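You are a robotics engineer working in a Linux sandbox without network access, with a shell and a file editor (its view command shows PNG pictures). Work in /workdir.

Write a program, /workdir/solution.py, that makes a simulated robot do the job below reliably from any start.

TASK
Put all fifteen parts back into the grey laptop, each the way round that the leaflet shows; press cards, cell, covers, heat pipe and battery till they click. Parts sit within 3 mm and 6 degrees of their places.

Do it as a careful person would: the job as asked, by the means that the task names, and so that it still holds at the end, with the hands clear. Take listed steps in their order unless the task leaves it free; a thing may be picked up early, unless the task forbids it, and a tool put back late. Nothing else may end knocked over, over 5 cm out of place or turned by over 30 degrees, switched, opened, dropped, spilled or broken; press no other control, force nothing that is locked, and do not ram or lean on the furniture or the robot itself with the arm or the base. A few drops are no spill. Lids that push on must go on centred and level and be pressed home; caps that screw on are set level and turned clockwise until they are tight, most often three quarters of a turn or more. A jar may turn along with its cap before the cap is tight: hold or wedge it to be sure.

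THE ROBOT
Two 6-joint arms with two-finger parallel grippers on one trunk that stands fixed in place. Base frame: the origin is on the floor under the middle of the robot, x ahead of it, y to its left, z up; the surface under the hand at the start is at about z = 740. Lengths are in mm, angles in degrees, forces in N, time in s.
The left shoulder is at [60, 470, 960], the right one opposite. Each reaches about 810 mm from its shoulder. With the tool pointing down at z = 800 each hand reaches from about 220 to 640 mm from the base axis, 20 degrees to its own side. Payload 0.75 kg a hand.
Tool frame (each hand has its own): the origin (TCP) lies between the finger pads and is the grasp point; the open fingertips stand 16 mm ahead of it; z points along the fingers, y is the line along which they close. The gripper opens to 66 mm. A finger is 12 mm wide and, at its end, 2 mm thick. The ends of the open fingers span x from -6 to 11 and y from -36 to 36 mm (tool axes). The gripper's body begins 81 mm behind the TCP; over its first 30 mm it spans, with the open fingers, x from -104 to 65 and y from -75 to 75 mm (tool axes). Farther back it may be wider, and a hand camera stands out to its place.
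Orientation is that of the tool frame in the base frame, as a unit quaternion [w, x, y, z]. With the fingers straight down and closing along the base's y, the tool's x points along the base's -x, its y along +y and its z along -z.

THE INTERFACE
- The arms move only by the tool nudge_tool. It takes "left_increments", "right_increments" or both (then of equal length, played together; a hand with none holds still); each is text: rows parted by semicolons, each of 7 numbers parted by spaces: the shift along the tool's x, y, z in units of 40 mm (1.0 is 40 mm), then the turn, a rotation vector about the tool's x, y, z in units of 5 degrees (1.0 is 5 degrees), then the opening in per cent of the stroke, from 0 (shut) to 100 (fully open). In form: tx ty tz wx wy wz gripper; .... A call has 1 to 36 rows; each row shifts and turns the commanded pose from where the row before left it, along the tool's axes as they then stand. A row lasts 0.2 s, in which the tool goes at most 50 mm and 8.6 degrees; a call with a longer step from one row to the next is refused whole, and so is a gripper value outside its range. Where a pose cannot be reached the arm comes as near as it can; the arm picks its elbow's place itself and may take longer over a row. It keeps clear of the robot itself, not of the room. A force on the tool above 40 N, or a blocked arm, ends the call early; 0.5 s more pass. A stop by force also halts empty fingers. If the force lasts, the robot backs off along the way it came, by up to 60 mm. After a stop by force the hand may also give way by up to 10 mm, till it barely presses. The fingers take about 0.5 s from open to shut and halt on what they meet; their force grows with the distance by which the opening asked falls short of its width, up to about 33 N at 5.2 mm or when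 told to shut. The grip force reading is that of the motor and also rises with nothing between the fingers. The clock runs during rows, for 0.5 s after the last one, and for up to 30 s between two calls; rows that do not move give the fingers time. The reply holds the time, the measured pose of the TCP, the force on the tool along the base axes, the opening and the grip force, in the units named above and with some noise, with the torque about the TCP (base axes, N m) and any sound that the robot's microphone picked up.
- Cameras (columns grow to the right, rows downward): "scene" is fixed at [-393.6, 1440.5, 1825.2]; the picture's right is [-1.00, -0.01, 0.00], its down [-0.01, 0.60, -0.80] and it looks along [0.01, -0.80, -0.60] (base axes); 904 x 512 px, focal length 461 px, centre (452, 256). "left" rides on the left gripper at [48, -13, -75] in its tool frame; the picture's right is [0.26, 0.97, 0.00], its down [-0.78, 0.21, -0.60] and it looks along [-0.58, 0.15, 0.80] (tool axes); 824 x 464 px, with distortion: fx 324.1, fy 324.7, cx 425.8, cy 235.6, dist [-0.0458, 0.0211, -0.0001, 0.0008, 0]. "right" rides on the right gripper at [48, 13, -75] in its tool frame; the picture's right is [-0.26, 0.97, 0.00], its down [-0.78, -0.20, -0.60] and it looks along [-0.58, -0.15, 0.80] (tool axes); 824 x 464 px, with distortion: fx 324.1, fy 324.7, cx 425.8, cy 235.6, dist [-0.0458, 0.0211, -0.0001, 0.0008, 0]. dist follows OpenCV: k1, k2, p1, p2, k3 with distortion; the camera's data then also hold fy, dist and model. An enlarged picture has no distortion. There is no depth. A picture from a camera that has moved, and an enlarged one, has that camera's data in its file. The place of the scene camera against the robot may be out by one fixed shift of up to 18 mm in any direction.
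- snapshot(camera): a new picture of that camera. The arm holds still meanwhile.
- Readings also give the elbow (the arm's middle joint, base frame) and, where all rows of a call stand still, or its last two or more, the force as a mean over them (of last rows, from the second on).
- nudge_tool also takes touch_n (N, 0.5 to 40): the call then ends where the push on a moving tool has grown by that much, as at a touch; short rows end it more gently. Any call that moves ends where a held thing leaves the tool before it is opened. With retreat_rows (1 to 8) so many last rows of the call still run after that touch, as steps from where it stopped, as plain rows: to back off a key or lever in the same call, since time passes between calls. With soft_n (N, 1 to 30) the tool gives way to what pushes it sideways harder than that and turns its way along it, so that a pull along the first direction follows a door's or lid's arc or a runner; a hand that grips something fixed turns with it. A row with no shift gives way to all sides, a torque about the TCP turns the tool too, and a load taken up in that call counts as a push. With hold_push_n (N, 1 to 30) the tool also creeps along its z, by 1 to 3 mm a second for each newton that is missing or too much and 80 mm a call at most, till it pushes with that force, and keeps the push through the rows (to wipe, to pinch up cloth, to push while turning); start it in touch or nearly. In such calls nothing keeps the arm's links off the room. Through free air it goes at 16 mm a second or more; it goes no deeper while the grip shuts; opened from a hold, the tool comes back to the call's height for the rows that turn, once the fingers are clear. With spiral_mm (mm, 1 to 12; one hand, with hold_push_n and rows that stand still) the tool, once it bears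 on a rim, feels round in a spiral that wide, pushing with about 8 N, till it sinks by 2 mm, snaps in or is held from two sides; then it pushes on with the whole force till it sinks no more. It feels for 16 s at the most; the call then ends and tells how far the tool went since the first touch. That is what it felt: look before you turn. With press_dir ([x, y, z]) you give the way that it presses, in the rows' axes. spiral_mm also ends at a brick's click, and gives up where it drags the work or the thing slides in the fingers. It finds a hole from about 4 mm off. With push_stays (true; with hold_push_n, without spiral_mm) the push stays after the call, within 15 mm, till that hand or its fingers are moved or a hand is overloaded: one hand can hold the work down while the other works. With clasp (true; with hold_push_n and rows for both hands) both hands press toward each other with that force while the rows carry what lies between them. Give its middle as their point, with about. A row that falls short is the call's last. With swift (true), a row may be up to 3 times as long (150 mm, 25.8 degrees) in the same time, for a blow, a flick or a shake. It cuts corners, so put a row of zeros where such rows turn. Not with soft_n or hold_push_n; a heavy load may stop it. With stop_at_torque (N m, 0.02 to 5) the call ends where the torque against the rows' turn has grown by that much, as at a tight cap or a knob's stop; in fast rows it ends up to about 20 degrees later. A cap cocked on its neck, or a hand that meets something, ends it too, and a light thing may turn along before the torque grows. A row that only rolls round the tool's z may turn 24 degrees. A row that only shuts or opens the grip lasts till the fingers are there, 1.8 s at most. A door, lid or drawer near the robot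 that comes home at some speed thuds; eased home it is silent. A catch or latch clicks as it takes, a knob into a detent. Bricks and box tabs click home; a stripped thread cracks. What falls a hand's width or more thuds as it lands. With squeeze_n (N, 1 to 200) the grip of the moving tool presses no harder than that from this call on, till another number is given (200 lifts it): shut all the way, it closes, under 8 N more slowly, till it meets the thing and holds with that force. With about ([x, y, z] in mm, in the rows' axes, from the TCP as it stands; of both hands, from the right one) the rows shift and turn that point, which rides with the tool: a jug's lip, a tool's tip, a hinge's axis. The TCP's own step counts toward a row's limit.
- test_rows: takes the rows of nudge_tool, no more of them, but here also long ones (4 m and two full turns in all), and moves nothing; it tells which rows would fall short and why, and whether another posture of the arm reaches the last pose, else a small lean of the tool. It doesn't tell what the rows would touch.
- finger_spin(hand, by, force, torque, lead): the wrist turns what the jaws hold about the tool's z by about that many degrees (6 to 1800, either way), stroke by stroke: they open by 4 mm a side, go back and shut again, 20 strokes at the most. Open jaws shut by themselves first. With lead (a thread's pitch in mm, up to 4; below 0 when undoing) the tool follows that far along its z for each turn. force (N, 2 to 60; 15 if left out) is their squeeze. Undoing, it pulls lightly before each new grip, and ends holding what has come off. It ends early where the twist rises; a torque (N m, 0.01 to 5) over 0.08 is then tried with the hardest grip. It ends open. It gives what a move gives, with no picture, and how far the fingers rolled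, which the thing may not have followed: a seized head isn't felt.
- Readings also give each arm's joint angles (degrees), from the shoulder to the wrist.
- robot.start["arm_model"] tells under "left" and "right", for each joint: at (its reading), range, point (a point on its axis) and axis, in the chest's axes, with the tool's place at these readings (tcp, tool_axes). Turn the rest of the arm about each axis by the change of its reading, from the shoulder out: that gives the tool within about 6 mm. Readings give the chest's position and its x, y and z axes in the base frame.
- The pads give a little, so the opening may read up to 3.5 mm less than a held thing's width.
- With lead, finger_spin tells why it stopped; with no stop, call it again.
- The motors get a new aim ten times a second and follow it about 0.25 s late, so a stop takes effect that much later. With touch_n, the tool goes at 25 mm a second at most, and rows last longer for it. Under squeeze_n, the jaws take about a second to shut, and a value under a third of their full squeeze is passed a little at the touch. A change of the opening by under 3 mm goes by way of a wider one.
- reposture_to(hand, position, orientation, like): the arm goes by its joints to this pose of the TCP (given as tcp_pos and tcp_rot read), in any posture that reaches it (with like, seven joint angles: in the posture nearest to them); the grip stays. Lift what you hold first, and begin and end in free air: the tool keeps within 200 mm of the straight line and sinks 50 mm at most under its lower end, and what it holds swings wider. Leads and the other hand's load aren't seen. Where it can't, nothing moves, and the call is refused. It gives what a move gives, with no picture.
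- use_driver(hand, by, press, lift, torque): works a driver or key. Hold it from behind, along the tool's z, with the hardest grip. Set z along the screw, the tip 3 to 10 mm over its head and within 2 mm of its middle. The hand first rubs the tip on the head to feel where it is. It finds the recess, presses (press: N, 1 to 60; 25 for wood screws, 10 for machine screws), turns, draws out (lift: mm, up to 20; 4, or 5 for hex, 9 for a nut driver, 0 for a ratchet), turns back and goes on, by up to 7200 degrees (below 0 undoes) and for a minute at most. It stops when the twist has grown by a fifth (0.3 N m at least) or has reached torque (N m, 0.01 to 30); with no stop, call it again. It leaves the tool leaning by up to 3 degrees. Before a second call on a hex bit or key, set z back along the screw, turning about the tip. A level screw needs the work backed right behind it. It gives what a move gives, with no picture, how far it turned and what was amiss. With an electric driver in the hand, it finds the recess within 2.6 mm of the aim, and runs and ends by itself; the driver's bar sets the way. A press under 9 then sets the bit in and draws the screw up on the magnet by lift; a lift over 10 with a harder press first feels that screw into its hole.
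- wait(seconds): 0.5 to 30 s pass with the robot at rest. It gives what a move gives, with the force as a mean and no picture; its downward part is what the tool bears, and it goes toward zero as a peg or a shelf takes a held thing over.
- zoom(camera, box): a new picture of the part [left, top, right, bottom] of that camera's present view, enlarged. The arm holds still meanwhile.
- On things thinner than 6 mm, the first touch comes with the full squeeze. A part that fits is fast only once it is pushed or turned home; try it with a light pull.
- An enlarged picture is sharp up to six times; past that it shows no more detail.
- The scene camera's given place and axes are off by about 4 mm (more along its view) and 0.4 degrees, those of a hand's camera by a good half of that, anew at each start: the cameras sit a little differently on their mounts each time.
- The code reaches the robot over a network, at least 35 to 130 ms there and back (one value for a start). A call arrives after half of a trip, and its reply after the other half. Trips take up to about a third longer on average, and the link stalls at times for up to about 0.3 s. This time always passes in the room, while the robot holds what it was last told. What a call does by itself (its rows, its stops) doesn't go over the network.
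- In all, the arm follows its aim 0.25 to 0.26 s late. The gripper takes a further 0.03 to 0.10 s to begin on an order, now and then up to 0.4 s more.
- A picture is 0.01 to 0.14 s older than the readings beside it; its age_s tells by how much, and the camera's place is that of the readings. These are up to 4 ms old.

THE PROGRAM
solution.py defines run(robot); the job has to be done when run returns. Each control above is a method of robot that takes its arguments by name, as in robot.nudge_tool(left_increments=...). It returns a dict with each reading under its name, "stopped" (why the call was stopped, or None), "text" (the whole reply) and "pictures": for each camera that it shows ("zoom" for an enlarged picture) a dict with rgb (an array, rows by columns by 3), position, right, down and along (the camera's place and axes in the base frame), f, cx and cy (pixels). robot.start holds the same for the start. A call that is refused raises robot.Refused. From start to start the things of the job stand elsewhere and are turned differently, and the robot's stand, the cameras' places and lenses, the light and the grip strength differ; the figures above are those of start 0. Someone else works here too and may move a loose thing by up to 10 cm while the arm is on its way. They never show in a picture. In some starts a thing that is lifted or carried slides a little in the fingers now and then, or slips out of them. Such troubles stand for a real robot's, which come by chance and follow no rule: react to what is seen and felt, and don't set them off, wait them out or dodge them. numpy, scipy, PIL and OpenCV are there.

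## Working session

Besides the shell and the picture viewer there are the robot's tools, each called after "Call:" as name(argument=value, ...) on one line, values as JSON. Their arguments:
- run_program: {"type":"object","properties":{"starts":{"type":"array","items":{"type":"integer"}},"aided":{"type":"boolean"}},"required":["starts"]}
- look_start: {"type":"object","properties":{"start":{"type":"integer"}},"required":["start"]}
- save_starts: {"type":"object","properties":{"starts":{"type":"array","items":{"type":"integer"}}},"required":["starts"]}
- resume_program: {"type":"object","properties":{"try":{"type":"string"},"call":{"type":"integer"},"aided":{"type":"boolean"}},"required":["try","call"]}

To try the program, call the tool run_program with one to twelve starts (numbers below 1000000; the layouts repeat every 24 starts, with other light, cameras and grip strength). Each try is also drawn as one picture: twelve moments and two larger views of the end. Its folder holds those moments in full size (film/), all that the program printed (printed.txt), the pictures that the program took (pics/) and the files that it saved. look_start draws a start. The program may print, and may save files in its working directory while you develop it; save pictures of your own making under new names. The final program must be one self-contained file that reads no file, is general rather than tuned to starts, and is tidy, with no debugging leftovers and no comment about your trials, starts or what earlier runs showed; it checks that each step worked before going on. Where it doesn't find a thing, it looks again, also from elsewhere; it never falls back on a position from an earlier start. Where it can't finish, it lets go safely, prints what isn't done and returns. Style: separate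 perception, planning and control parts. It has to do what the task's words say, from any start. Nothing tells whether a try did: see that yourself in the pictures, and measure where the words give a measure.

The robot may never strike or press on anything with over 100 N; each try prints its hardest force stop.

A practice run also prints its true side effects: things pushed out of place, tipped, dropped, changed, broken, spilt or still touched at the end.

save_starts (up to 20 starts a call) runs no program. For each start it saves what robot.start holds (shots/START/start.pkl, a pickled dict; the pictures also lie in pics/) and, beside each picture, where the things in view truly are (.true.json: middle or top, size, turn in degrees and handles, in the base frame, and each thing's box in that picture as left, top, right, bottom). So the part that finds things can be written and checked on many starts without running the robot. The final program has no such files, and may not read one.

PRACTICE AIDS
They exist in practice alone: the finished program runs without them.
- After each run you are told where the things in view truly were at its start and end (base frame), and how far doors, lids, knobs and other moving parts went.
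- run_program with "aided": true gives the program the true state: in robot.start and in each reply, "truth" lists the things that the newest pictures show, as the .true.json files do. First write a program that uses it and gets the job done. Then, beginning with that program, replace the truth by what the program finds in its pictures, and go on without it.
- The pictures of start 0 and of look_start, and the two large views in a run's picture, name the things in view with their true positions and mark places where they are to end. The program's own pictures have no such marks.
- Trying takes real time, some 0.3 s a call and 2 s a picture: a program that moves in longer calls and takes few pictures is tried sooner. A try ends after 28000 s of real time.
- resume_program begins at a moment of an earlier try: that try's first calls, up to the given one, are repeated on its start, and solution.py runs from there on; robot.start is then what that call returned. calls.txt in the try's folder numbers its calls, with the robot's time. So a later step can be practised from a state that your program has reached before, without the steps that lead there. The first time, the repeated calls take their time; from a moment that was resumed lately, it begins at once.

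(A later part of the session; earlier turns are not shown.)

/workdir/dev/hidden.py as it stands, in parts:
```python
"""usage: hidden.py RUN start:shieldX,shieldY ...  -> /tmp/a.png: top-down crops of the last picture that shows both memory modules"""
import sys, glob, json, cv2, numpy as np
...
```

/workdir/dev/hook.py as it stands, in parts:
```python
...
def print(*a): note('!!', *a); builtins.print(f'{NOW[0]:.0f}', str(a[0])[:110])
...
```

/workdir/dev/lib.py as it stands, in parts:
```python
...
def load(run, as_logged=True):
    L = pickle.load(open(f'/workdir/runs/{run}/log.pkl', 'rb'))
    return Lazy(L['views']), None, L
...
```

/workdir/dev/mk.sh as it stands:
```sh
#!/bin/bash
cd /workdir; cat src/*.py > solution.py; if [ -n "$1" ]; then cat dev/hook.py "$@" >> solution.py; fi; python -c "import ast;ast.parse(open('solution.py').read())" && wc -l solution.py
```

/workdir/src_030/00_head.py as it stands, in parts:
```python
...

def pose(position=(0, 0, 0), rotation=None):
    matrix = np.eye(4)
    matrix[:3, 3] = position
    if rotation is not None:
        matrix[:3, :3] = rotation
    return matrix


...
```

Call:
run_program(starts=[130,131,132,133,134,135,136,137,138,139,140,141])

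```text
start 130: the program ran to its end; ended at 841 s after 607 calls; force stops 0; side effects: none; picture: runs/030_start130/film.png
truly, at the start (base frame, mm): laptop touchpad middle [425.0, 457.0, 754.0], turned -90.0 degrees; laptop speaker middle [737.0, 385.0, 745.0], turned 15.0 degrees; laptop speaker middle [579.0, -448.0, 745.0], turned 78.0 degrees; cooling fan middle [439.0, 315.0, 749.0], turned -162.0 degrees; cooling fan middle [275.0, -172.0, 749.0], turned -119.0 degrees; green memory module middle [406.0, -221.0, 754.0], turned -87.0 degrees; green memory module middle [408.0, -325.0, 754.0], turned -91.0 degrees; black drive card middle [505.0, 460.0, 754.0], turned -88.0 degrees; white wireless card middle [573.0, 323.0, 754.0], turned -90.0 degrees; clock cell middle [572.0, 388.0, 754.0], turned -90.0 degrees; red port board middle [564.0, -269.0, 756.0], turned -86.0 degrees; copper heat pipe middle [309.0, 52.0, 754.0], turned -85.0 degrees; blue heat spreader middle [505.0, 347.0, 754.0], turned -92.0 degrees; perforated shield middle [314.0, -325.0, 749.0], turned -72.0 degrees; slim battery middle [339.0, 478.0, 749.0], turned -97.0 degrees; pipe rest middle [315.0, 52.0, 747.0], turned -85.0 degrees
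truly, at the end (base frame, mm): laptop touchpad middle [427.0, 29.0, 751.0], turned -90.0 degrees; laptop speaker middle [424.0, 165.0, 754.0], turned 90.0 degrees; laptop speaker middle [425.0, -107.0, 754.0], turned 90.0 degrees; cooling fan middle [562.0, 149.0, 753.0], turned -89.0 degrees; cooling fan middle [563.0, -91.0, 753.0], turned -90.0 degrees; black drive card middle [480.0, 133.0, 755.0], turned -90.0 degrees; white wireless card middle [481.0, -17.0, 755.0], turned -90.0 degrees; clock cell middle [480.0, 43.0, 755.0], turned 89.0 degrees; red port board middle [487.0, -112.0, 758.0], turned -90.0 degrees; copper heat pipe middle [580.0, 30.0, 755.0], turned -89.0 degrees; blue heat spreader middle [480.0, 137.0, 760.0], turned 90.0 degrees; perforated shield middle [524.0, 29.0, 755.0], turned 90.0 degrees; slim battery middle [426.0, 29.0, 759.0], turned -90.0 degrees; wide parts board middle [460.0, 402.0, 746.0], turned -90.0 degrees; touchpad bracket middle [415.0, -830.0, 756.0], turned -92.0 degrees; narrow parts board middle [439.0, -272.0, 746.0], turned -89.0 degrees
memory module: stopped in row 4 (left hand): the held thing left the tool; the commanded pose is now the measured one
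all fifteen parts are fitted

start 131: the program ran to its end; ended at 731 s after 544 calls; force stops 0; side effects: none; picture: runs/030_start131/film.png
truly, at the start (base frame, mm): laptop touchpad middle [410.0, 442.0, 754.0], turned -105.0 degrees; laptop speaker middle [564.0, 375.0, 750.0], turned 71.0 degrees; laptop speaker middle [224.0, -265.0, 748.0], turned -80.0 degrees; cooling fan middle [379.0, 326.0, 749.0], turned -101.0 degrees; cooling fan middle [605.0, -395.0, 744.0], turned -101.0 degrees; green memory module middle [368.0, -233.0, 754.0], turned -88.0 degrees; green memory module middle [368.0, -337.0, 754.0], turned -92.0 degrees; black drive card middle [488.0, 424.0, 754.0], turned -103.0 degrees; white wireless card middle [517.0, 273.0, 754.0], turned -105.0 degrees; clock cell middle [534.0, 336.0, 754.0], turned -105.0 degrees; copper heat pipe middle [262.0, 43.0, 754.0], turned -83.0 degrees; blue heat spreader middle [459.0, 315.0, 754.0], turned -107.0 degrees; perforated shield middle [305.0, -248.0, 749.0], turned 86.0 degrees; slim battery middle [275.0, 375.0, 749.0], turned 78.0 degrees; pipe rest middle [268.0, 44.0, 747.0], turned -83.0 degrees; grey laptop middle [448.0, 30.0, 750.0], turned -90.0 degrees
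truly, at the end (base frame, mm): laptop touchpad middle [375.0, 30.0, 751.0], turned -90.0 degrees; laptop speaker middle [373.0, 166.0, 754.0], turned -90.0 degrees; laptop speaker middle [373.0, -107.0, 754.0], turned 90.0 degrees; cooling fan middle [511.0, 150.0, 753.0], turned -90.0 degrees; cooling fan middle [511.0, -90.0, 753.0], turned -90.0 degrees; black drive card middle [429.0, 134.0, 755.0], turned -90.0 degrees; white wireless card middle [429.0, -16.0, 755.0], turned -91.0 degrees; clock cell middle [429.0, 44.0, 755.0], turned 63.0 degrees; red port board middle [435.0, -111.0, 758.0], turned -90.0 degrees; copper heat pipe middle [529.0, 30.0, 755.0], turned -90.0 degrees; blue heat spreader middle [429.0, 138.0, 760.0], turned -90.0 degrees; perforated shield middle [473.0, 30.0, 755.0], turned -90.0 degrees; slim battery middle [375.0, 30.0, 759.0], turned -90.0 degrees; wide parts board middle [430.0, 380.0, 746.0], turned -105.0 degrees; narrow parts board middle [400.0, -285.0, 746.0], turned -90.0 degrees; folded blue t-shirt middle [425.0, 843.0, 769.0], turned -89.0 degrees
the fan seems to have shifted
all fifteen parts are fitted

start 132: the program ran to its end; ended at 1307 s after 787 calls; force stops 0; side effects: none; picture: runs/030_start132/film.png
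truly, at the start (base frame, mm): laptop touchpad middle [415.0, 460.0, 754.0], turned -90.0 degrees; laptop speaker middle [597.0, 521.0, 750.0], turned -47.0 degrees; laptop speaker middle [581.0, -211.0, 750.0], turned -65.0 degrees; cooling fan middle [714.0, 381.0, 744.0], turned -100.0 degrees; cooling fan middle [501.0, -407.0, 747.0], turned -90.0 degrees; green memory module middle [496.0, -221.0, 754.0], turned -92.0 degrees; green memory module middle [489.0, -325.0, 754.0], turned -96.0 degrees; black drive card middle [495.0, 463.0, 754.0], turned -88.0 degrees; white wireless card middle [562.0, 325.0, 754.0], turned -90.0 degrees; clock cell middle [562.0, 390.0, 754.0], turned -90.0 degrees; red port board middle [649.0, -284.0, 756.0], turned -91.0 degrees; copper heat pipe middle [320.0, 101.0, 754.0], turned -91.0 degrees; blue heat spreader middle [495.0, 350.0, 754.0], turned -92.0 degrees; perforated shield middle [410.0, -211.0, 749.0], turned 77.0 degrees; slim battery middle [309.0, 466.0, 749.0], turned 84.0 degrees; pipe rest middle [326.0, 101.0, 747.0], turned -91.0 degrees
truly, at the end (base frame, mm): laptop touchpad middle [425.0, 80.0, 751.0], turned -90.0 degrees; laptop speaker middle [422.0, 216.0, 754.0], turned 90.0 degrees; laptop speaker middle [422.0, -57.0, 754.0], turned -90.0 degrees; cooling fan middle [806.0, 371.0, 744.0], turned -100.0 degrees; cooling fan middle [560.0, -40.0, 753.0], turned -90.0 degrees; black drive card middle [479.0, 184.0, 755.0], turned -90.0 degrees; white wireless card middle [479.0, 34.0, 755.0], turned -90.0 degrees; clock cell middle [479.0, 94.0, 755.0], turned 76.0 degrees; red port board middle [485.0, -61.0, 758.0], turned -91.0 degrees; copper heat pipe middle [320.0, 101.0, 754.0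], turned -91.0 degrees; blue heat spreader middle [479.0, 188.0, 760.0], turned -90.0 degrees; perforated shield middle [523.0, 80.0, 755.0], turned 90.0 degrees; slim battery middle [425.0, 80.0, 759.0], turned -90.0 degrees; wide parts board middle [450.0, 405.0, 746.0], turned -90.0 degrees; touchpad bracket middle [415.0, -780.0, 756.0], turned -92.0 degrees; parts board middle [460.0, -780.0, 746.0], turned -90.0 degrees
fan: the fan is no longer where it was
fan: the fan or its bay is out of reach
fan: the fan or its bay is out of reach
fan: the fan or its bay is out of reach
fan: the fan or its bay is out of reach
fan: the fan or its bay is out of reach
fan: the fan or its bay is out of reach
fan: the fan or its bay is out of reach
fan: the fan or its bay is out of reach
fan: the fan or its bay is out of reach
fan: the fan or its bay is out of reach
fan: the fan or its bay is out of reach
fan: the fan or its bay is out of reach
fan: the fan or its bay is out of reach
fan: the fan or its bay is out of reach
fan: the fan or its bay is out of reach
fan: the fan or its bay is out of reach
no fan is in sight
not fitted: fan, heat pipe

start 133: the program ran to its end; ended at 909 s after 686 calls; force stops 0; side effects: none; picture: runs/030_start133/film.png
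truly, at the start (base frame, mm): laptop touchpad middle [453.0, 506.0, 754.0], turned -90.0 degrees; laptop speaker middle [637.0, 632.0, 745.0], turned 19.0 degrees; laptop speaker middle [558.0, -276.0, 750.0], turned 158.0 degrees; cooling fan middle [448.0, 409.0, 749.0], turned 168.0 degrees; cooling fan middle [662.0, -313.0, 749.0], turned -86.0 degrees; green memory module middle [516.0, -140.0, 754.0], turned -92.0 degrees; green memory module middle [508.0, -244.0, 754.0], turned -96.0 degrees; black drive card middle [533.0, 509.0, 754.0], turned -88.0 degrees; white wireless card middle [599.0, 370.0, 754.0], turned -90.0 degrees; clock cell middle [599.0, 435.0, 754.0], turned -90.0 degrees; red port board middle [668.0, -204.0, 756.0], turned -91.0 degrees; copper heat pipe middle [349.0, 117.0, 754.0], turned -93.0 degrees; blue heat spreader middle [532.0, 396.0, 754.0], turned -92.0 degrees; perforated shield middle [435.0, -155.0, 749.0], turned 97.0 degrees; slim battery middle [346.0, 431.0, 749.0], turned 106.0 degrees; pipe rest middle [355.0, 116.0, 747.0], turned -93.0 degrees
truly, at the end (base frame, mm): laptop touchpad middle [450.0, 153.0, 751.0], turned -91.0 degrees; laptop speaker middle [450.0, 289.0, 754.0], turned -91.0 degrees; laptop speaker middle [446.0, 18.0, 754.0], turned 89.0 degrees; cooling fan middle [587.0, 273.0, 753.0], turned -91.0 degrees; cooling fan middle [584.0, 33.0, 753.0], turned -91.0 degrees; black drive card middle [505.0, 257.0, 755.0], turned -91.0 degrees; white wireless card middle [504.0, 107.0, 755.0], turned -91.0 degrees; clock cell middle [504.0, 167.0, 755.0], turned 160.0 degrees; red port board middle [509.0, 12.0, 758.0], turned -90.0 degrees; copper heat pipe middle [604.0, 152.0, 755.0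], turned -90.0 degrees; blue heat spreader middle [505.0, 261.0, 760.0], turned -91.0 degrees; perforated shield middle [548.0, 153.0, 755.0], turned 89.0 degrees; slim battery middle [450.0, 154.0, 759.0], turned -91.0 degrees; wide parts board middle [488.0, 451.0, 746.0], turned -90.0 degrees; touchpad bracket middle [465.0, -730.0, 756.0], turned -92.0 degrees; parts board middle [510.0, -730.0, 746.0], turned -90.0 degrees
memory module: the fingers missed the memory module
all fifteen parts are fitted

start 134: the program ran to its end; ended at 836 s after 578 calls; force stops 0; side effects: none; picture: runs/030_start134/film.png
truly, at the start (base frame, mm): laptop touchpad middle [465.0, 360.0, 754.0], turned -90.0 degrees; laptop speaker middle [587.0, 471.0, 745.0], turned -85.0 degrees; laptop speaker middle [478.0, -497.0, 748.0], turned -144.0 degrees; cooling fan middle [664.0, 236.0, 749.0], turned 2.0 degrees; cooling fan middle [582.0, -460.0, 749.0], turned 179.0 degrees; green memory module middle [489.0, -314.0, 754.0], turned -91.0 degrees; green memory module middle [484.0, -418.0, 754.0], turned -95.0 degrees; black drive card middle [545.0, 363.0, 754.0], turned -88.0 degrees; white wireless card middle [612.0, 225.0, 754.0], turned -90.0 degrees; clock cell middle [612.0, 290.0, 754.0], turned -90.0 degrees; red port board middle [643.0, -374.0, 756.0], turned -90.0 degrees; copper heat pipe middle [355.0, -36.0, 754.0], turned -95.0 degrees; blue heat spreader middle [545.0, 250.0, 754.0], turned -92.0 degrees; perforated shield middle [364.0, -290.0, 749.0], turned -75.0 degrees; slim battery middle [344.0, 263.0, 749.0], turned -89.0 degrees; pipe rest middle [361.0, -36.0, 747.0], turned -95.0 degrees
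truly, at the end (base frame, mm): laptop touchpad middle [451.0, -45.0, 751.0], turned -89.0 degrees; laptop speaker middle [448.0, 91.0, 754.0], turned -89.0 degrees; laptop speaker middle [451.0, -181.0, 754.0], turned 90.0 degrees; cooling fan middle [586.0, 76.0, 753.0], turned -89.0 degrees; cooling fan middle [588.0, -164.0, 753.0], turned -90.0 degrees; black drive card middle [504.0, 59.0, 755.0], turned -89.0 degrees; white wireless card middle [506.0, -91.0, 755.0], turned -90.0 degrees; clock cell middle [505.0, -31.0, 755.0], turned -105.0 degrees; red port board middle [513.0, -186.0, 758.0], turned -89.0 degrees; copper heat pipe middle [605.0, -44.0, 755.0], turned -89.0 degrees; blue heat spreader middle [504.0, 63.0, 760.0], turned -90.0 degrees; perforated shield middle [549.0, -44.0, 755.0], turned 90.0 degrees; slim battery middle [451.0, -45.0, 759.0], turned -90.0 degrees; narrow parts board middle [518.0, -368.0, 746.0], turned -93.0 degrees; wide parts board middle [500.0, 305.0, 746.0], turned -90.0 degrees; folded blue t-shirt middle [525.0, 793.0, 769.0], turned -89.0 degrees
speaker: the speaker is no longer where it was
heat pipe: stopped in row 1 (right hand): the held thing left the tool; the commanded pose is now the measured one
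all fifteen parts are fitted

start 135: the program ran to its end; ended at 764 s after 555 calls; force stops 0; side effects: none; picture: runs/030_start135/film.png
truly, at the start (base frame, mm): laptop touchpad middle [415.0, 460.0, 754.0], turned -90.0 degrees; laptop speaker middle [679.0, 346.0, 745.0], turned 78.0 degrees; laptop speaker middle [287.0, -264.0, 748.0], turned -143.0 degrees; cooling fan middle [399.0, 306.0, 749.0], turned -19.0 degrees; cooling fan middle [562.0, -164.0, 749.0], turned -124.0 degrees; green memory module middle [422.0, -226.0, 754.0], turned -77.0 degrees; green memory module middle [442.0, -328.0, 754.0], turned -81.0 degrees; black drive card middle [495.0, 463.0, 754.0], turned -88.0 degrees; white wireless card middle [562.0, 325.0, 754.0], turned -90.0 degrees; clock cell middle [562.0, 390.0, 754.0], turned -90.0 degrees; red port board middle [586.0, -246.0, 756.0], turned -76.0 degrees; copper heat pipe middle [314.0, 94.0, 754.0], turned -88.0 degrees; blue heat spreader middle [495.0, 350.0, 754.0], turned -92.0 degrees; perforated shield middle [586.0, -347.0, 749.0], turned 156.0 degrees; slim battery middle [282.0, 457.0, 748.0], turned -87.0 degrees; pipe rest middle [320.0, 94.0, 747.0], turned -88.0 degrees
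truly, at the end (base frame, mm): laptop touchpad middle [425.0, 80.0, 751.0], turned -90.0 degrees; laptop speaker middle [423.0, 216.0, 754.0], turned -90.0 degrees; laptop speaker middle [423.0, -56.0, 754.0], turned 90.0 degrees; cooling fan middle [561.0, 200.0, 753.0], turned -90.0 degrees; cooling fan middle [561.0, -40.0, 753.0], turned -90.0 degrees; black drive card middle [479.0, 184.0, 755.0], turned -89.0 degrees; white wireless card middle [479.0, 34.0, 755.0], turned -90.0 degrees; clock cell middle [479.0, 94.0, 755.0], turned 77.0 degrees; red port board middle [485.0, -61.0, 758.0], turned -90.0 degrees; copper heat pipe middle [579.0, 80.0, 755.0], turned -90.0 degrees; blue heat spreader middle [479.0, 188.0, 760.0], turned -90.0 degrees; perforated shield middle [523.0, 80.0, 755.0], turned -90.0 degrees; slim battery middle [425.0, 80.0, 759.0], turned -90.0 degrees; wide parts board middle [450.0, 405.0, 746.0], turned -90.0 degrees; touchpad bracket middle [415.0, -780.0, 756.0], turned -92.0 degrees; parts board middle [460.0, -780.0, 746.0], turned -90.0 degrees
all fifteen parts are fitted

start 136: the program ran to its end; ended at 773 s after 566 calls; force stops 0; side effects: none; picture: runs/030_start136/film.png
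truly, at the start (base frame, mm): laptop touchpad middle [358.0, 402.0, 754.0], turned -88.0 degrees; laptop speaker middle [282.0, 515.0, 745.0], turned -57.0 degrees; laptop speaker middle [213.0, -217.0, 748.0], turned 158.0 degrees; cooling fan middle [696.0, 237.0, 744.0], turned 52.0 degrees; cooling fan middle [610.0, -224.0, 744.0], turned 169.0 degrees; green memory module middle [355.0, -242.0, 754.0], turned -88.0 degrees; green memory module middle [355.0, -346.0, 754.0], turned -92.0 degrees; black drive card middle [438.0, 408.0, 754.0], turned -86.0 degrees; white wireless card middle [510.0, 273.0, 754.0], turned -88.0 degrees; clock cell middle [507.0, 338.0, 754.0], turned -88.0 degrees; red port board middle [512.0, -295.0, 756.0], turned -87.0 degrees; copper heat pipe middle [255.0, 41.0, 754.0], turned -84.0 degrees; blue heat spreader middle [442.0, 295.0, 754.0], turned -90.0 degrees; perforated shield middle [264.0, -390.0, 749.0], turned -82.0 degrees; slim battery middle [275.0, 344.0, 749.0], turned -88.0 degrees; wide parts board middle [395.0, 348.0, 746.0], turned -88.0 degrees
truly, at the end (base frame, mm): laptop touchpad middle [375.0, 30.0, 751.0], turned -90.0 degrees; laptop speaker middle [373.0, 166.0, 754.0], turned 90.0 degrees; laptop speaker middle [373.0, -106.0, 754.0], turned 90.0 degrees; cooling fan middle [512.0, 150.0, 753.0], turned -90.0 degrees; cooling fan middle [511.0, -90.0, 753.0], turned -90.0 degrees; black drive card middle [430.0, 134.0, 755.0], turned -91.0 degrees; white wireless card middle [429.0, -16.0, 755.0], turned -90.0 degrees; clock cell middle [430.0, 44.0, 755.0], turned -15.0 degrees; red port board middle [435.0, -111.0, 758.0], turned -90.0 degrees; copper heat pipe middle [530.0, 30.0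, 755.0], turned -91.0 degrees; blue heat spreader middle [430.0, 138.0, 760.0], turned -90.0 degrees; perforated shield middle [474.0, 30.0, 755.0], turned -90.0 degrees; slim battery middle [376.0, 30.0, 759.0], turned -90.0 degrees; wide parts board middle [395.0, 348.0, 746.0], turned -88.0 degrees; narrow parts board middle [387.0, -294.0, 746.0], turned -90.0 degrees; green touchpad middle [455.0, -830.0, 754.0], turned -87.0 degrees
all fifteen parts are fitted

start 137: the program ran to its end; ended at 775 s after 541 calls; force stops 0; side effects: none; picture: runs/030_start137/film.png
truly, at the start (base frame, mm): laptop touchpad middle [409.0, 300.0, 754.0], turned -93.0 degrees; laptop speaker middle [551.0, 423.0, 745.0], turned 158.0 degrees; laptop speaker middle [394.0, -566.0, 745.0], turned -56.0 degrees; cooling fan middle [414.0, 461.0, 744.0], turned -126.0 degrees; cooling fan middle [533.0, -512.0, 747.0], turned 12.0 degrees; green memory module middle [438.0, -320.0, 754.0], turned -91.0 degrees; green memory module middle [433.0, -424.0, 754.0], turned -95.0 degrees; black drive card middle [489.0, 299.0, 754.0], turned -91.0 degrees; white wireless card middle [549.0, 158.0, 754.0], turned -93.0 degrees; clock cell middle [553.0, 223.0, 754.0], turned -93.0 degrees; red port board middle [593.0, -379.0, 756.0], turned -90.0 degrees; copper heat pipe middle [287.0, -45.0, 754.0], turned -88.0 degrees; blue heat spreader middle [484.0, 186.0, 754.0], turned -95.0 degrees; perforated shield middle [301.0, -300.0, 747.0], turned -101.0 degrees; slim battery middle [316.0, 256.0, 749.0], turned 74.0 degrees; wide parts board middle [441.0, 244.0, 746.0], turned -93.0 degrees
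truly, at the end (base frame, mm): laptop touchpad middle [425.0, -69.0, 751.0], turned -90.0 degrees; laptop speaker middle [422.0, 66.0, 754.0], turned -90.0 degrees; laptop speaker middle [422.0, -206.0, 754.0], turned -90.0 degrees; cooling fan middle [561.0, 50.0, 753.0], turned -90.0 degrees; cooling fan middle [561.0, -190.0, 753.0], turned -90.0 degrees; black drive card middle [479.0, 34.0, 755.0], turned -90.0 degrees; white wireless card middle [479.0, -116.0, 755.0], turned -90.0 degrees; clock cell middle [479.0, -56.0, 755.0], turned -105.0 degrees; red port board middle [485.0, -211.0, 758.0], turned -90.0 degrees; copper heat pipe middle [579.0, -70.0, 755.0], turned -90.0 degrees; blue heat spreader middle [479.0, 38.0, 760.0], turned -91.0 degrees; perforated shield middle [523.0, -70.0, 755.0], turned 90.0 degrees; slim battery middle [425.0, -70.0, 759.0], turned -90.0 degrees; folded blue t-shirt middle [475.0, 743.0, 769.0], turned -89.0 degrees; narrow parts board middle [468.0, -374.0, 746.0], turned -93.0 degrees; folded grey t-shirt middle [471.0, 733.0, 749.0], turned -91.0 degrees
all fifteen parts are fitted

start 138: the program ran to its end; ended at 729 s after 513 calls; force stops 2, the hardest at 40 N; side effects: none; picture: runs/030_start138/film.png
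truly, at the start (base frame, mm): laptop touchpad middle [367.0, 467.0, 754.0], turned -96.0 degrees; laptop speaker middle [529.0, 491.0, 750.0], turned 113.0 degrees; laptop speaker middle [498.0, -183.0, 750.0], turned 63.0 degrees; cooling fan middle [565.0, 311.0, 748.0], turned -84.0 degrees; cooling fan middle [713.0, -190.0, 744.0], turned 92.0 degrees; green memory module middle [348.0, -200.0, 754.0], turned -89.0 degrees; green memory module middle [346.0, -304.0, 754.0], turned -93.0 degrees; black drive card middle [447.0, 461.0, 754.0], turned -94.0 degrees; white wireless card middle [499.0, 317.0, 754.0], turned -96.0 degrees; clock cell middle [506.0, 382.0, 754.0], turned -96.0 degrees; copper heat pipe middle [263.0, 97.0, 754.0], turned -92.0 degrees; blue heat spreader middle [435.0, 349.0, 754.0], turned -98.0 degrees; perforated shield middle [276.0, -375.0, 748.0], turned -85.0 degrees; slim battery middle [277.0, 421.0, 749.0], turned -96.0 degrees; pipe rest middle [269.0, 97.0, 747.0], turned -92.0 degrees; grey laptop middle [448.0, 80.0, 750.0], turned -90.0 degrees
truly, at the end (base frame, mm): laptop touchpad middle [375.0, 80.0, 751.0], turned -90.0 degrees; laptop speaker middle [373.0, 216.0, 754.0], turned -90.0 degrees; laptop speaker middle [373.0, -56.0, 754.0], turned -90.0 degrees; cooling fan middle [511.0, 200.0, 753.0], turned -90.0 degrees; cooling fan middle [511.0, -40.0, 753.0], turned -90.0 degrees; black drive card middle [429.0, 184.0, 755.0], turned -90.0 degrees; white wireless card middle [429.0, 34.0, 755.0], turned -90.0 degrees; clock cell middle [429.0, 94.0, 755.0], turned -30.0 degrees; red port board middle [435.0, -61.0, 758.0], turned -90.0 degrees; copper heat pipe middle [529.0, 80.0, 755.0], turned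 -89.0 degrees; blue heat spreader middle [429.0, 188.0, 760.0], turned -90.0 degrees; perforated shield middle [473.0, 80.0, 755.0], turned -90.0 degrees; slim battery middle [375.0, 80.0, 759.0], turned -90.0 degrees; wide parts board middle [396.0, 408.0, 746.0], turned -96.0 degrees; green touchpad middle [455.0, -780.0, 754.0], turned -87.0 degrees; touchpad bracket middle [365.0, -780.0, 756.0], turned -92.0 degrees
fan: stopped in row 3 (right hand): the force on the tool passed its limit at 40 N (the readings are from after the stop); the commanded pose is now the measured one
shield: stopped in row 2 (right hand): the force on the tool passed its limit at 40 N (the readings are from after the stop); the commanded pose is now the measured one
all fifteen parts are fitted

start 139: the program ran to its end; ended at 762 s after 559 calls; force stops 0; side effects: none; picture: runs/030_start139/film.png
truly, at the start (base frame, mm): laptop touchpad middle [496.0, 465.0, 754.0], turned -101.0 degrees; laptop speaker middle [676.0, 167.0, 745.0], turned -164.0 degrees; laptop speaker middle [599.0, -167.0, 745.0], turned 89.0 degrees; cooling fan middle [474.0, 347.0, 749.0], turned -97.0 degrees; cooling fan middle [538.0, -473.0, 748.0], turned 122.0 degrees; green memory module middle [424.0, -267.0, 754.0], turned -100.0 degrees; green memory module middle [403.0, -369.0, 754.0], turned -104.0 degrees; black drive card middle [575.0, 454.0, 754.0], turned -99.0 degrees; white wireless card middle [616.0, 306.0, 754.0], turned -101.0 degrees; clock cell middle [628.0, 370.0, 754.0], turned -101.0 degrees; red port board middle [568.0, -350.0, 756.0], turned -99.0 degrees; copper heat pipe middle [307.0, 52.0, 754.0], turned -83.0 degrees; blue heat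 spreader middle [555.0, 343.0, 754.0], turned -103.0 degrees; perforated shield middle [322.0, -256.0, 749.0], turned -103.0 degrees; slim battery middle [402.0, 427.0, 749.0], turned -101.0 degrees; wide parts board middle [520.0, 405.0, 746.0], turned -101.0 degrees
truly, at the end (base frame, mm): laptop touchpad middle [425.0, 30.0, 751.0], turned -90.0 degrees; laptop speaker middle [423.0, 166.0, 754.0], turned -90.0 degrees; laptop speaker middle [423.0, -106.0, 754.0], turned 90.0 degrees; cooling fan middle [561.0, 149.0, 753.0], turned -90.0 degrees; cooling fan middle [563.0, -90.0, 755.0], turned -90.0 degrees; black drive card middle [479.0, 134.0, 755.0], turned -90.0 degrees; white wireless card middle [479.0, -16.0, 755.0], turned -90.0 degrees; clock cell middle [479.0, 44.0, 755.0], turned -140.0 degrees; red port board middle [485.0, -111.0, 758.0], turned -91.0 degrees; copper heat pipe middle [579.0, 30.0, 755.0], turned -90.0 degrees; blue heat spreader middle [480.0, 138.0, 760.0], turned 90.0 degrees; perforated shield middle [523.0, 30.0, 755.0], turned 90.0 degrees; slim battery middle [425.0, 30.0, 759.0], turned -90.0 degrees; wide parts board middle [520.0, 405.0, 746.0], turned -101.0 degrees; narrow parts board middle [445.0, -325.0, 746.0], turned -102.0 degrees; touchpad bracket middle [415.0, -830.0, 756.0], turned -92.0 degrees
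touchpad: stopped in row 4 (left hand): the held thing left the tool; the commanded pose is now the measured one
heat spreader: the laptop is not where it should be
all fifteen parts are fitted

start 140: the program ran to its end; ended at 697 s after 501 calls; force stops 0; side effects: none; picture: runs/030_start140/film.png
truly, at the start (base frame, mm): laptop touchpad middle [373.0, 412.0, 754.0], turned -77.0 degrees; laptop speaker middle [539.0, 493.0, 750.0], turned -90.0 degrees; laptop speaker middle [458.0, -256.0, 750.0], turned 155.0 degrees; cooling fan middle [394.0, 307.0, 749.0], turned 28.0 degrees; cooling fan middle [451.0, -458.0, 748.0], turned -179.0 degrees; green memory module middle [388.0, -285.0, 754.0], turned -88.0 degrees; green memory module middle [388.0, -389.0, 754.0], turned -92.0 degrees; black drive card middle [450.0, 433.0, 754.0], turned -75.0 degrees; white wireless card middle [546.0, 313.0, 754.0], turned -77.0 degrees; clock cell middle [532.0, 377.0, 754.0], turned -77.0 degrees; red port board middle [545.0, -338.0, 756.0], turned -87.0 degrees; copper heat pipe middle [265.0, 6.0, 754.0], turned -91.0 degrees; blue heat spreader middle [475.0, 323.0, 754.0], turned -79.0 degrees; perforated shield middle [257.0, -377.0, 748.0], turned 82.0 degrees; slim battery middle [302.0, 340.0, 749.0], turned -77.0 degrees; pipe rest middle [271.0, 6.0, 747.0], turned -91.0 degrees
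truly, at the end (base frame, mm): laptop touchpad middle [375.0, 30.0, 751.0], turned -90.0 degrees; laptop speaker middle [373.0, 166.0, 754.0], turned 90.0 degrees; laptop speaker middle [373.0, -106.0, 754.0], turned 90.0 degrees; cooling fan middle [511.0, 150.0, 753.0], turned -90.0 degrees; cooling fan middle [511.0, -90.0, 753.0], turned -90.0 degrees; black drive card middle [429.0, 134.0, 755.0], turned -90.0 degrees; white wireless card middle [429.0, -16.0, 755.0], turned -90.0 degrees; clock cell middle [429.0, 44.0, 755.0], turned -10.0 degrees; red port board middle [435.0, -111.0, 758.0], turned -89.0 degrees; copper heat pipe middle [529.0, 30.0, 755.0], turned -90.0 degrees; blue heat spreader middle [429.0, 138.0, 760.0], turned 90.0 degrees; perforated shield middle [473.0, 30.0, 755.0], turned -90.0 degrees; slim battery middle [375.0, 30.0, 759.0], turned -90.0 degrees; wide parts board middle [419.0, 366.0, 746.0], turned -77.0 degrees; narrow parts board middle [420.0, -337.0, 746.0], turned -90.0 degrees; touchpad bracket middle [365.0, -830.0, 756.0], turned -92.0 degrees
heat pipe: row 3 (row 3: the arm would meet the robot's body; short by 4.0 mm and 0.0 degrees)
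all fifteen parts are fitted

start 141: the program ran to its end; ended at 740 s after 543 calls; force stops 0; side effects: none; picture: runs/030_start141/film.png
truly, at the start (base frame, mm): laptop touchpad middle [434.0, 483.0, 754.0], turned -74.0 degrees; laptop speaker middle [618.0, 536.0, 750.0], turned -136.0 degrees; laptop speaker middle [497.0, -179.0, 750.0], turned 109.0 degrees; cooling fan middle [470.0, 391.0, 749.0], turned 46.0 degrees; cooling fan middle [691.0, -272.0, 744.0], turned 84.0 degrees; green memory module middle [418.0, -183.0, 754.0], turned -88.0 degrees; green memory module middle [418.0, -287.0, 754.0], turned -92.0 degrees; black drive card middle [510.0, 507.0, 754.0], turned -72.0 degrees; white wireless card middle [612.0, 393.0, 754.0], turned -74.0 degrees; clock cell middle [595.0, 455.0, 754.0], turned -74.0 degrees; red port board middle [575.0, -235.0, 756.0], turned -87.0 degrees; copper heat pipe middle [317.0, 66.0, 754.0], turned -95.0 degrees; blue heat spreader middle [541.0, 399.0, 754.0], turned -76.0 degrees; perforated shield middle [324.0, -192.0, 749.0], turned 52.0 degrees; slim battery middle [367.0, 407.0, 749.0], turned -74.0 degrees; pipe rest middle [323.0, 65.0, 747.0], turned -95.0 degrees
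truly, at the end (base frame, mm): laptop touchpad middle [424.0, 80.0, 751.0], turned -90.0 degrees; laptop speaker middle [422.0, 216.0, 754.0], turned -90.0 degrees; laptop speaker middle [423.0, -56.0, 754.0], turned 90.0 degrees; cooling fan middle [560.0, 200.0, 753.0], turned -90.0 degrees; cooling fan middle [561.0, -40.0, 753.0], turned -90.0 degrees; black drive card middle [478.0, 184.0, 755.0], turned -90.0 degrees; white wireless card middle [478.0, 34.0, 755.0], turned -90.0 degrees; clock cell middle [478.0, 94.0, 755.0], turned -90.0 degrees; red port board middle [485.0, -61.0, 758.0], turned -90.0 degrees; copper heat pipe middle [578.0, 80.0, 755.0], turned -90.0 degrees; blue heat spreader middle [478.0, 188.0, 760.0], turned -90.0 degrees; perforated shield middle [522.0, 80.0, 755.0], turned -90.0 degrees; slim battery middle [424.0, 80.0, 759.0], turned -90.0 degrees; wide parts board middle [483.0, 439.0, 746.0], turned -74.0 degrees; touchpad bracket middle [415.0, -780.0, 756.0], turned -92.0 degrees; parts board middle [460.0, -780.0, 746.0], turned -90.0 degrees
all fifteen parts are fitted
```

```bash
cd /workdir && cat > dev/at.py <<'E'
"""usage: at.py RUN_startN x y z half_mm [first last] -> /tmp/a.png: crops round a place in all pictures that show it"""
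import sys, glob, json, cv2, numpy as np
run = sys.argv[1]; P0 = np.array(sys.argv[2:5], float); half = float(sys.argv[5]); lo, hi = map(int, sys.argv[6:8]) if len(sys.argv) > 6 else (0, 9999)
most = int(sys.argv[8]) if len(sys.argv) > 8 else 24; size = 210 if most > 12 else 315
tiles = []
for f in sorted(glob.glob(f'/workdir/runs/{run}/pics/*zoom.json'), key=lambda f: int(f.split('/')[-1].split('_')[0])):
    n = int(f.split('/')[-1].split('_')[0]); c = json.load(open(f)); P = P0 - c['position']; d = P @ c['along']
    if not lo <= n <= hi or d < 30: continue
    u = c['f'] * (P @ c['right']) / d + c['cx']; v = c['f'] * (P @ c['down']) / d + c['cy']
    if not (10 < u < 814 and 10 < v < 454): continue
    im = cv2.imread(f[:-4] + 'png'); r = half * c['f'] / d; s = size / 2 / r
    t = cv2.warpAffine(im, np.array([[s, 0, size / 2 - s * u], [0, s, size / 2 - s * v]]), (size, size), flags=cv2.INTER_CUBIC)
    if t[size // 4:-size // 4, size // 4:-size // 4].std() < 14: continue
    t = (255 * (t / 255) ** 0.7).astype('u1'); cv2.putText(t, f'{n} d{d:.0f}', (3, 15), 0, 0.5, (0, 255, 255), 2); tiles.append((n, t))
print([n for n, _ in tiles])
tiles = [tiles[k][1] for k in np.unique(np.linspace(0, len(tiles) - 1, most).round().astype(int))]; cols = 1260 // size
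while len(tiles) % cols: tiles.append(0 * tiles[0])
cv2.imwrite('/tmp/a.png', np.vstack([np.hstack(tiles[k:k + cols]) for k in range(0, len(tiles), cols)]))
E
python dev/at.py 030_start132 806 371 749 90 0 9999 18; cp /tmp/a.png /tmp/b.png; python dev/at.py 030_start139 562 -90 758 50
```

```text
[36, 122, 124, 126, 129, 131, 133, 135, 138, 140, 142, 197, 199, 201, 282, 303, 486, 488, 500, 667, 669, 671, 673, 675, 677, 679, 682, 684, 734, 736, 738, 787, 789, 791]
[4, 6, 14, 17, 28, 94, 96, 98, 101, 198, 200, 210, 214, 230, 255, 309, 311, 316, 319, 326, 341, 343, 346, 349, 361, 460, 462, 471, 474, 521, 559]
```

View /tmp/a.png

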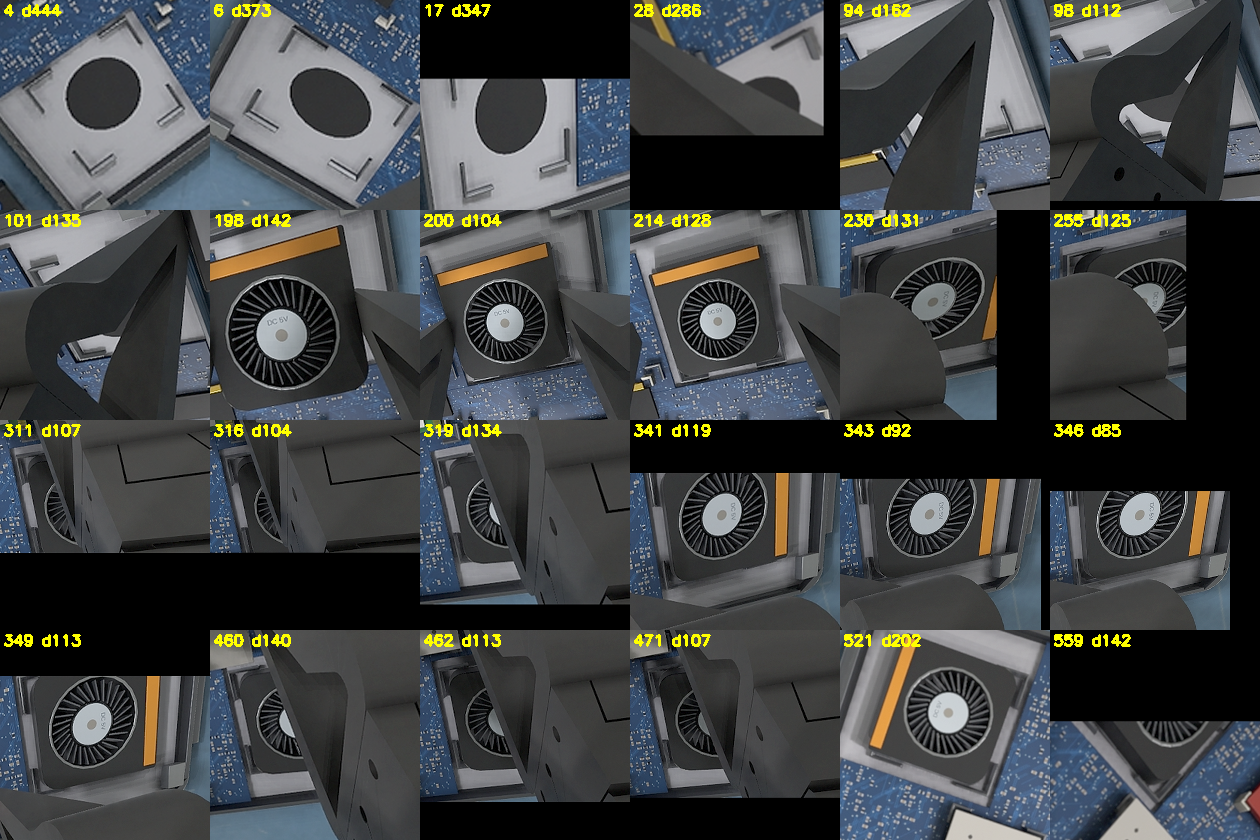

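View /tmp/b.png

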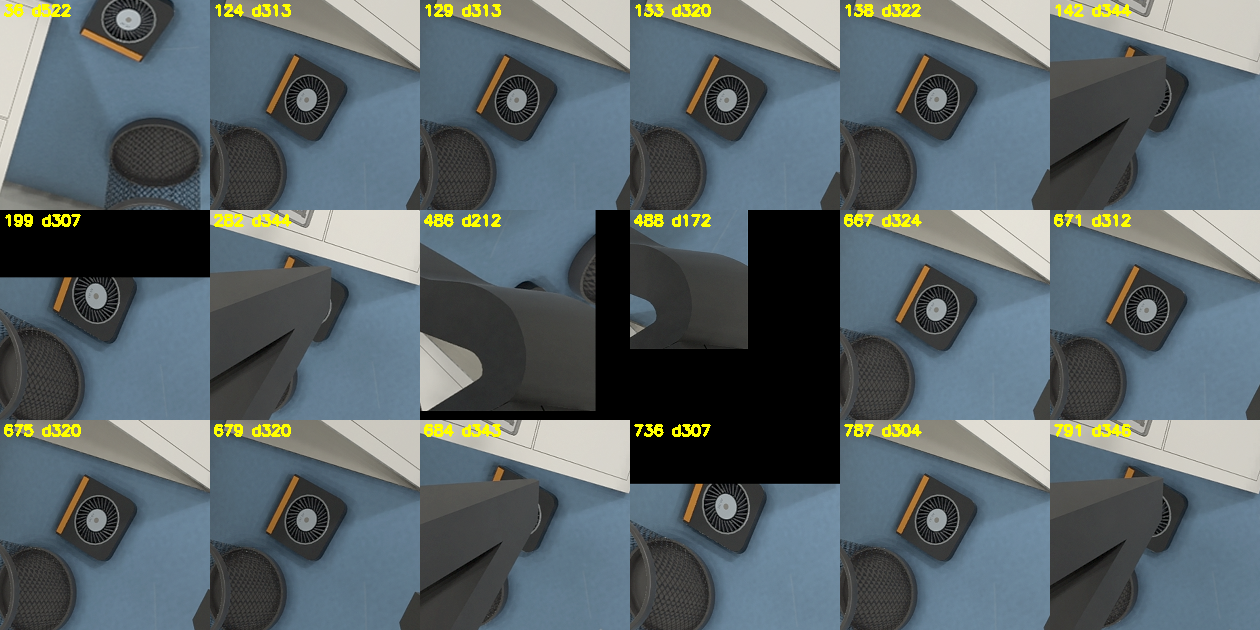

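```bash
cd /workdir && grep -n "inspect" -A2 dev/hook.py | cut -c1-260; ls runs | grep -c .; ls runs/*/notes.txt | wc -l; grep -h "inspect" runs/025_start105/notes.txt | head -8; cat /tmp/t2.py | head -30; ls runs/025_start105; cat dev/res.py
```

```text
86:@wrapped(Job, 'inspect')
87-def _(old, self, view, part):
88-    lying = inv(self.scene.level) @ part.pose; r = old(self, view, part); note('  LIES', part.model.name, (inv(lying) @ r)[:3, 3], rotvec(inv(lying) @ r), 'latched' * self.link.latched); return r
180
138
exec(open('/workdir/dev/lib.py').read())
def scene_of(st):
    models = {m.name: m for b in BAYS for m in b.model.faces}
    s = Scene(st['laptop']); s.leaflet = st['leaflet']; s.first_place = st['first_place']
    s.loose = [Part(models[n], T) for n, T in st['loose']]; s.seated = {BAYS[k]: T for k, T in st['seated'].items()}; return s
if __name__ == '__main__':
    L = pickle.load(open('/workdir/runs/020_start76/log.pkl', 'rb'))
    s = scene_of(L['states'][8]); p = [p for p in s.loose if p.model is PORT_BOARD][0]; print(p.pose[:3, 3], yaw_of(p.pose), s.level[:3, 3])
    E = Errand(s, p, BAYS[7])
    picks = [pick for side in SHOULDER for hold in E.model.holds for spin in spins_for(E.model, hold) for pick in E.picks(side, hold, spin)]
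    for k in sorted(picks, key=lambda k: k.cost)[:12]:
        T = E.start @ k.part_tool
        print(k.side, round(k.cost, 1), k.grasp.hold.width, k.spin, apply(k.grasp.part_tool(), TIP), inverse(k.side, T), E.best_put(k.side, k.grasp.part_tool(), k.grasp.hold.width).cost)
    print(len(E.finishes), len(E.stopovers)); print(sorted({(int(u.lying[0,3]), int(u.lying[1,3])) for u in E.stopovers}))
"usage: res.py run state_index script  -> solution.py with the embedded state STATE"
import pickle, sys, base64, zlib, subprocess
L = pickle.load(open(f'/workdir/runs/{sys.argv[1]}/log.pkl', 'rb')); st = L['states'][int(sys.argv[2])]
open('/tmp/_state.py', 'w').write(f"STATE = pickle.loads(zlib.decompress(base64.b64decode('{base64.b64encode(zlib.compress(pickle.dumps(st))).decode()}')))\n")
subprocess.run(['/workdir/dev/mk.sh', '/tmp/_state.py', sys.argv[3]]); print('call', st['calls'])grep: runs/025_start105/notes.txt: No such file or directory
ls: cannot access 'runs/025_start105': No such file or directory
```

```bash
cd /workdir && ls runs | cut -d_ -f1 | uniq -c | tr '\n' ' '; echo; ls -la runs/*/log.pkl | awk '{print $5}' | sort -n | sed -n '1p;$p'; ls runs/*/log.pkl | cut -d/ -f2 | cut -d_ -f1 | uniq -c | tr '\n' ' '; echo; ls runs | grep ^025 | tr '\n' ' '; grep -h "LIES \(fan\|speaker\|touchpad\)" runs/025_start110/notes.txt | head -14; sed -n 1,50p dev/hook.py | cut -c1-230
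```

```text
      1 003       1 004       1 005       1 006       1 007       1 008       4 009       2 010       1 011       1 012       4 013      12 014       1 015       3 016      12 017      12 018      12 019      12 020      12 021       1 022       1 023      12 024      12 025      12 026      12 027      12 028      12 029      12 030 
138042
38851762
      1 006       1 007       4 009       2 010       1 011       4 013      11 014       1 015       3 016      11 017      12 018      12 019      12 020      12 021       1 022       1 023      12 024      12 025       8 026      12 027      12 028 
025_start106 025_start107 025_start108 025_start109 025_start110 025_start111 025_start112 025_start113 025_start114 025_start115 025_start116 025_start142  155.1 #74   LIES speaker [-0.53 -0.29  0.02] [-0.89 -0.16 -0.15] 
 186.7 #94   LIES speaker [ 0.64 -0.07  0.04] [ 0.39 -0.06 -0.07] 
 221.5 #117   LIES touchpad [-0.3  -0.43  0.43] [ 0.58  0.56 -0.09] 
 275.1 #152   LIES fan [0.02 0.13 1.36] [ 0.25  0.61 -0.51] 
 317.6 #182   LIES fan [-0.09  0.25  0.3 ] [ 0.17  0.47 -0.19] 
 804.3 #510   LIES fan [-0.14  0.13  2.24] [0.24 0.42 0.05] latched
 813.0 #513   LIES fan [-0.23  0.23  1.15] [-0.69 -0.24 -0.13] latched
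 996.1 #611   LIES touchpad [0.18 0.12 1.68] [0.9  0.51 0.11] 
1046.1 #646   LIES speaker [0.35 0.72 0.56] [0.17 0.43 0.16] latched
1054.2 #649   LIES speaker [0.07 0.3  0.77] [-0.13 -0.25  0.3 ] latched

# ---- development only
import pickle, time, traceback, base64, zlib, sys, builtins
np.set_printoptions(suppress=True, precision=2, linewidth=200)
LOG, SEEN, MOVES, NOW, CALLS, STATES, TAG, JOB = [], [], [], [0.0], [0], [], [''], []
NOTES, REPLY = open('notes.txt', 'w'), [None]
def note(*a): builtins.print(f'{NOW[0]:6.1f} #{CALLS[0]}', *a, flush=True, file=NOTES)
def print(*a): note('!!', *a); builtins.print(f'{NOW[0]:.0f}', str(a[0])[:110])
def wrapped(owner, name):
    def deco(f):
        old = owner[name] if isinstance(owner, dict) else getattr(owner, name)
        new = lambda *a, **k: f(old, *a, **k)
        owner.__setitem__(name, new) if isinstance(owner, dict) else setattr(owner, name, new)
    return deco
G = globals()
@wrapped(Arm, 'look')
def _(old, self, *a):
    v = old(self, *a); v.number = len(LOG); s = JOB[0].scene
    LOG.append(dict(side=self.side, jpg=cv2.imencode('.jpg', v.image.astype('u1'), [1, 96])[1], lens=v.lens, joints=v.joints, gap=v.gap, offsets=self.offsets.copy(), mount=self.mount.copy(), given=None, t=NOW[0], tag=TAG[0], by=sy
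                    seated=s and {BAYS.index(b): T for b, T in s.seated.items()}, loose=s and [(p.model.name, p.pose) for p in s.loose], laptop=s and s.laptop))
    return v
@wrapped(Arm, 'send')
def _(old, self, aims, rest=0):
    before = self.aim.copy(), self.read.copy()
    try: old(self, aims, rest)
    finally:
        r = REPLY[0] or self.link.robot.start
        MOVES.append(dict(side=self.side, before=before, aim=self.aim.copy(), read=self.read.copy(), n=len(aims), t=r['time_s'], sag=self.sag.copy(), force=r[self.side + '_ft_force'], torque=r[self.side + '_ft_torque'], gap=self.g
@wrapped(Link, 'call')
def _(old, self, control, **k):
    CALLS[0] += 1; r = old(self, control, **k); NOW[0] = r.get('time_s', NOW[0])
    if control != 'zoom': REPLY[0] = r
    if r.get('heard') or r.get('stopped'): note('    heard', r.get('heard'), 'stopped', r.get('stopped'), control)
    return r
def seen(kind, view, model, guess, s):
    SEEN.append((view.number, model.name, s.pose, guess, s.support))
    note('    ' + kind, view.number, f'{s.support:.2f} {s.length:.0f}', s.pose[:3, 3] - guess[:3, 3], rotvec(inv(guess) @ s.pose), 'at', s.pose[:3, 3].round(1), f'tilt {tilt_of(s.pose):.1f}'); return s
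@wrapped(G, 'sight')
def _(old, view, model, guess, doubt): return seen('sight', view, model, guess, old(view, model, guess, doubt))
@wrapped(G, 'sight_held')
def _(old, view, model, held): return seen('inhand', view, model, view.tool @ held, old(view, model, held))
LAST = [None]
@wrapped(G, 'fit')
def _(old, *a): LAST[0] = old(*a); return LAST[0]
@wrapped(Scene, 'track_laptop')
def _(old, self, view, *a):
    b = self.laptop
    try: old(self, view, *a)
    finally:
        s = LAST[0]; SEEN.append((view.number, 'laptop', s.pose, b, s.support))
```

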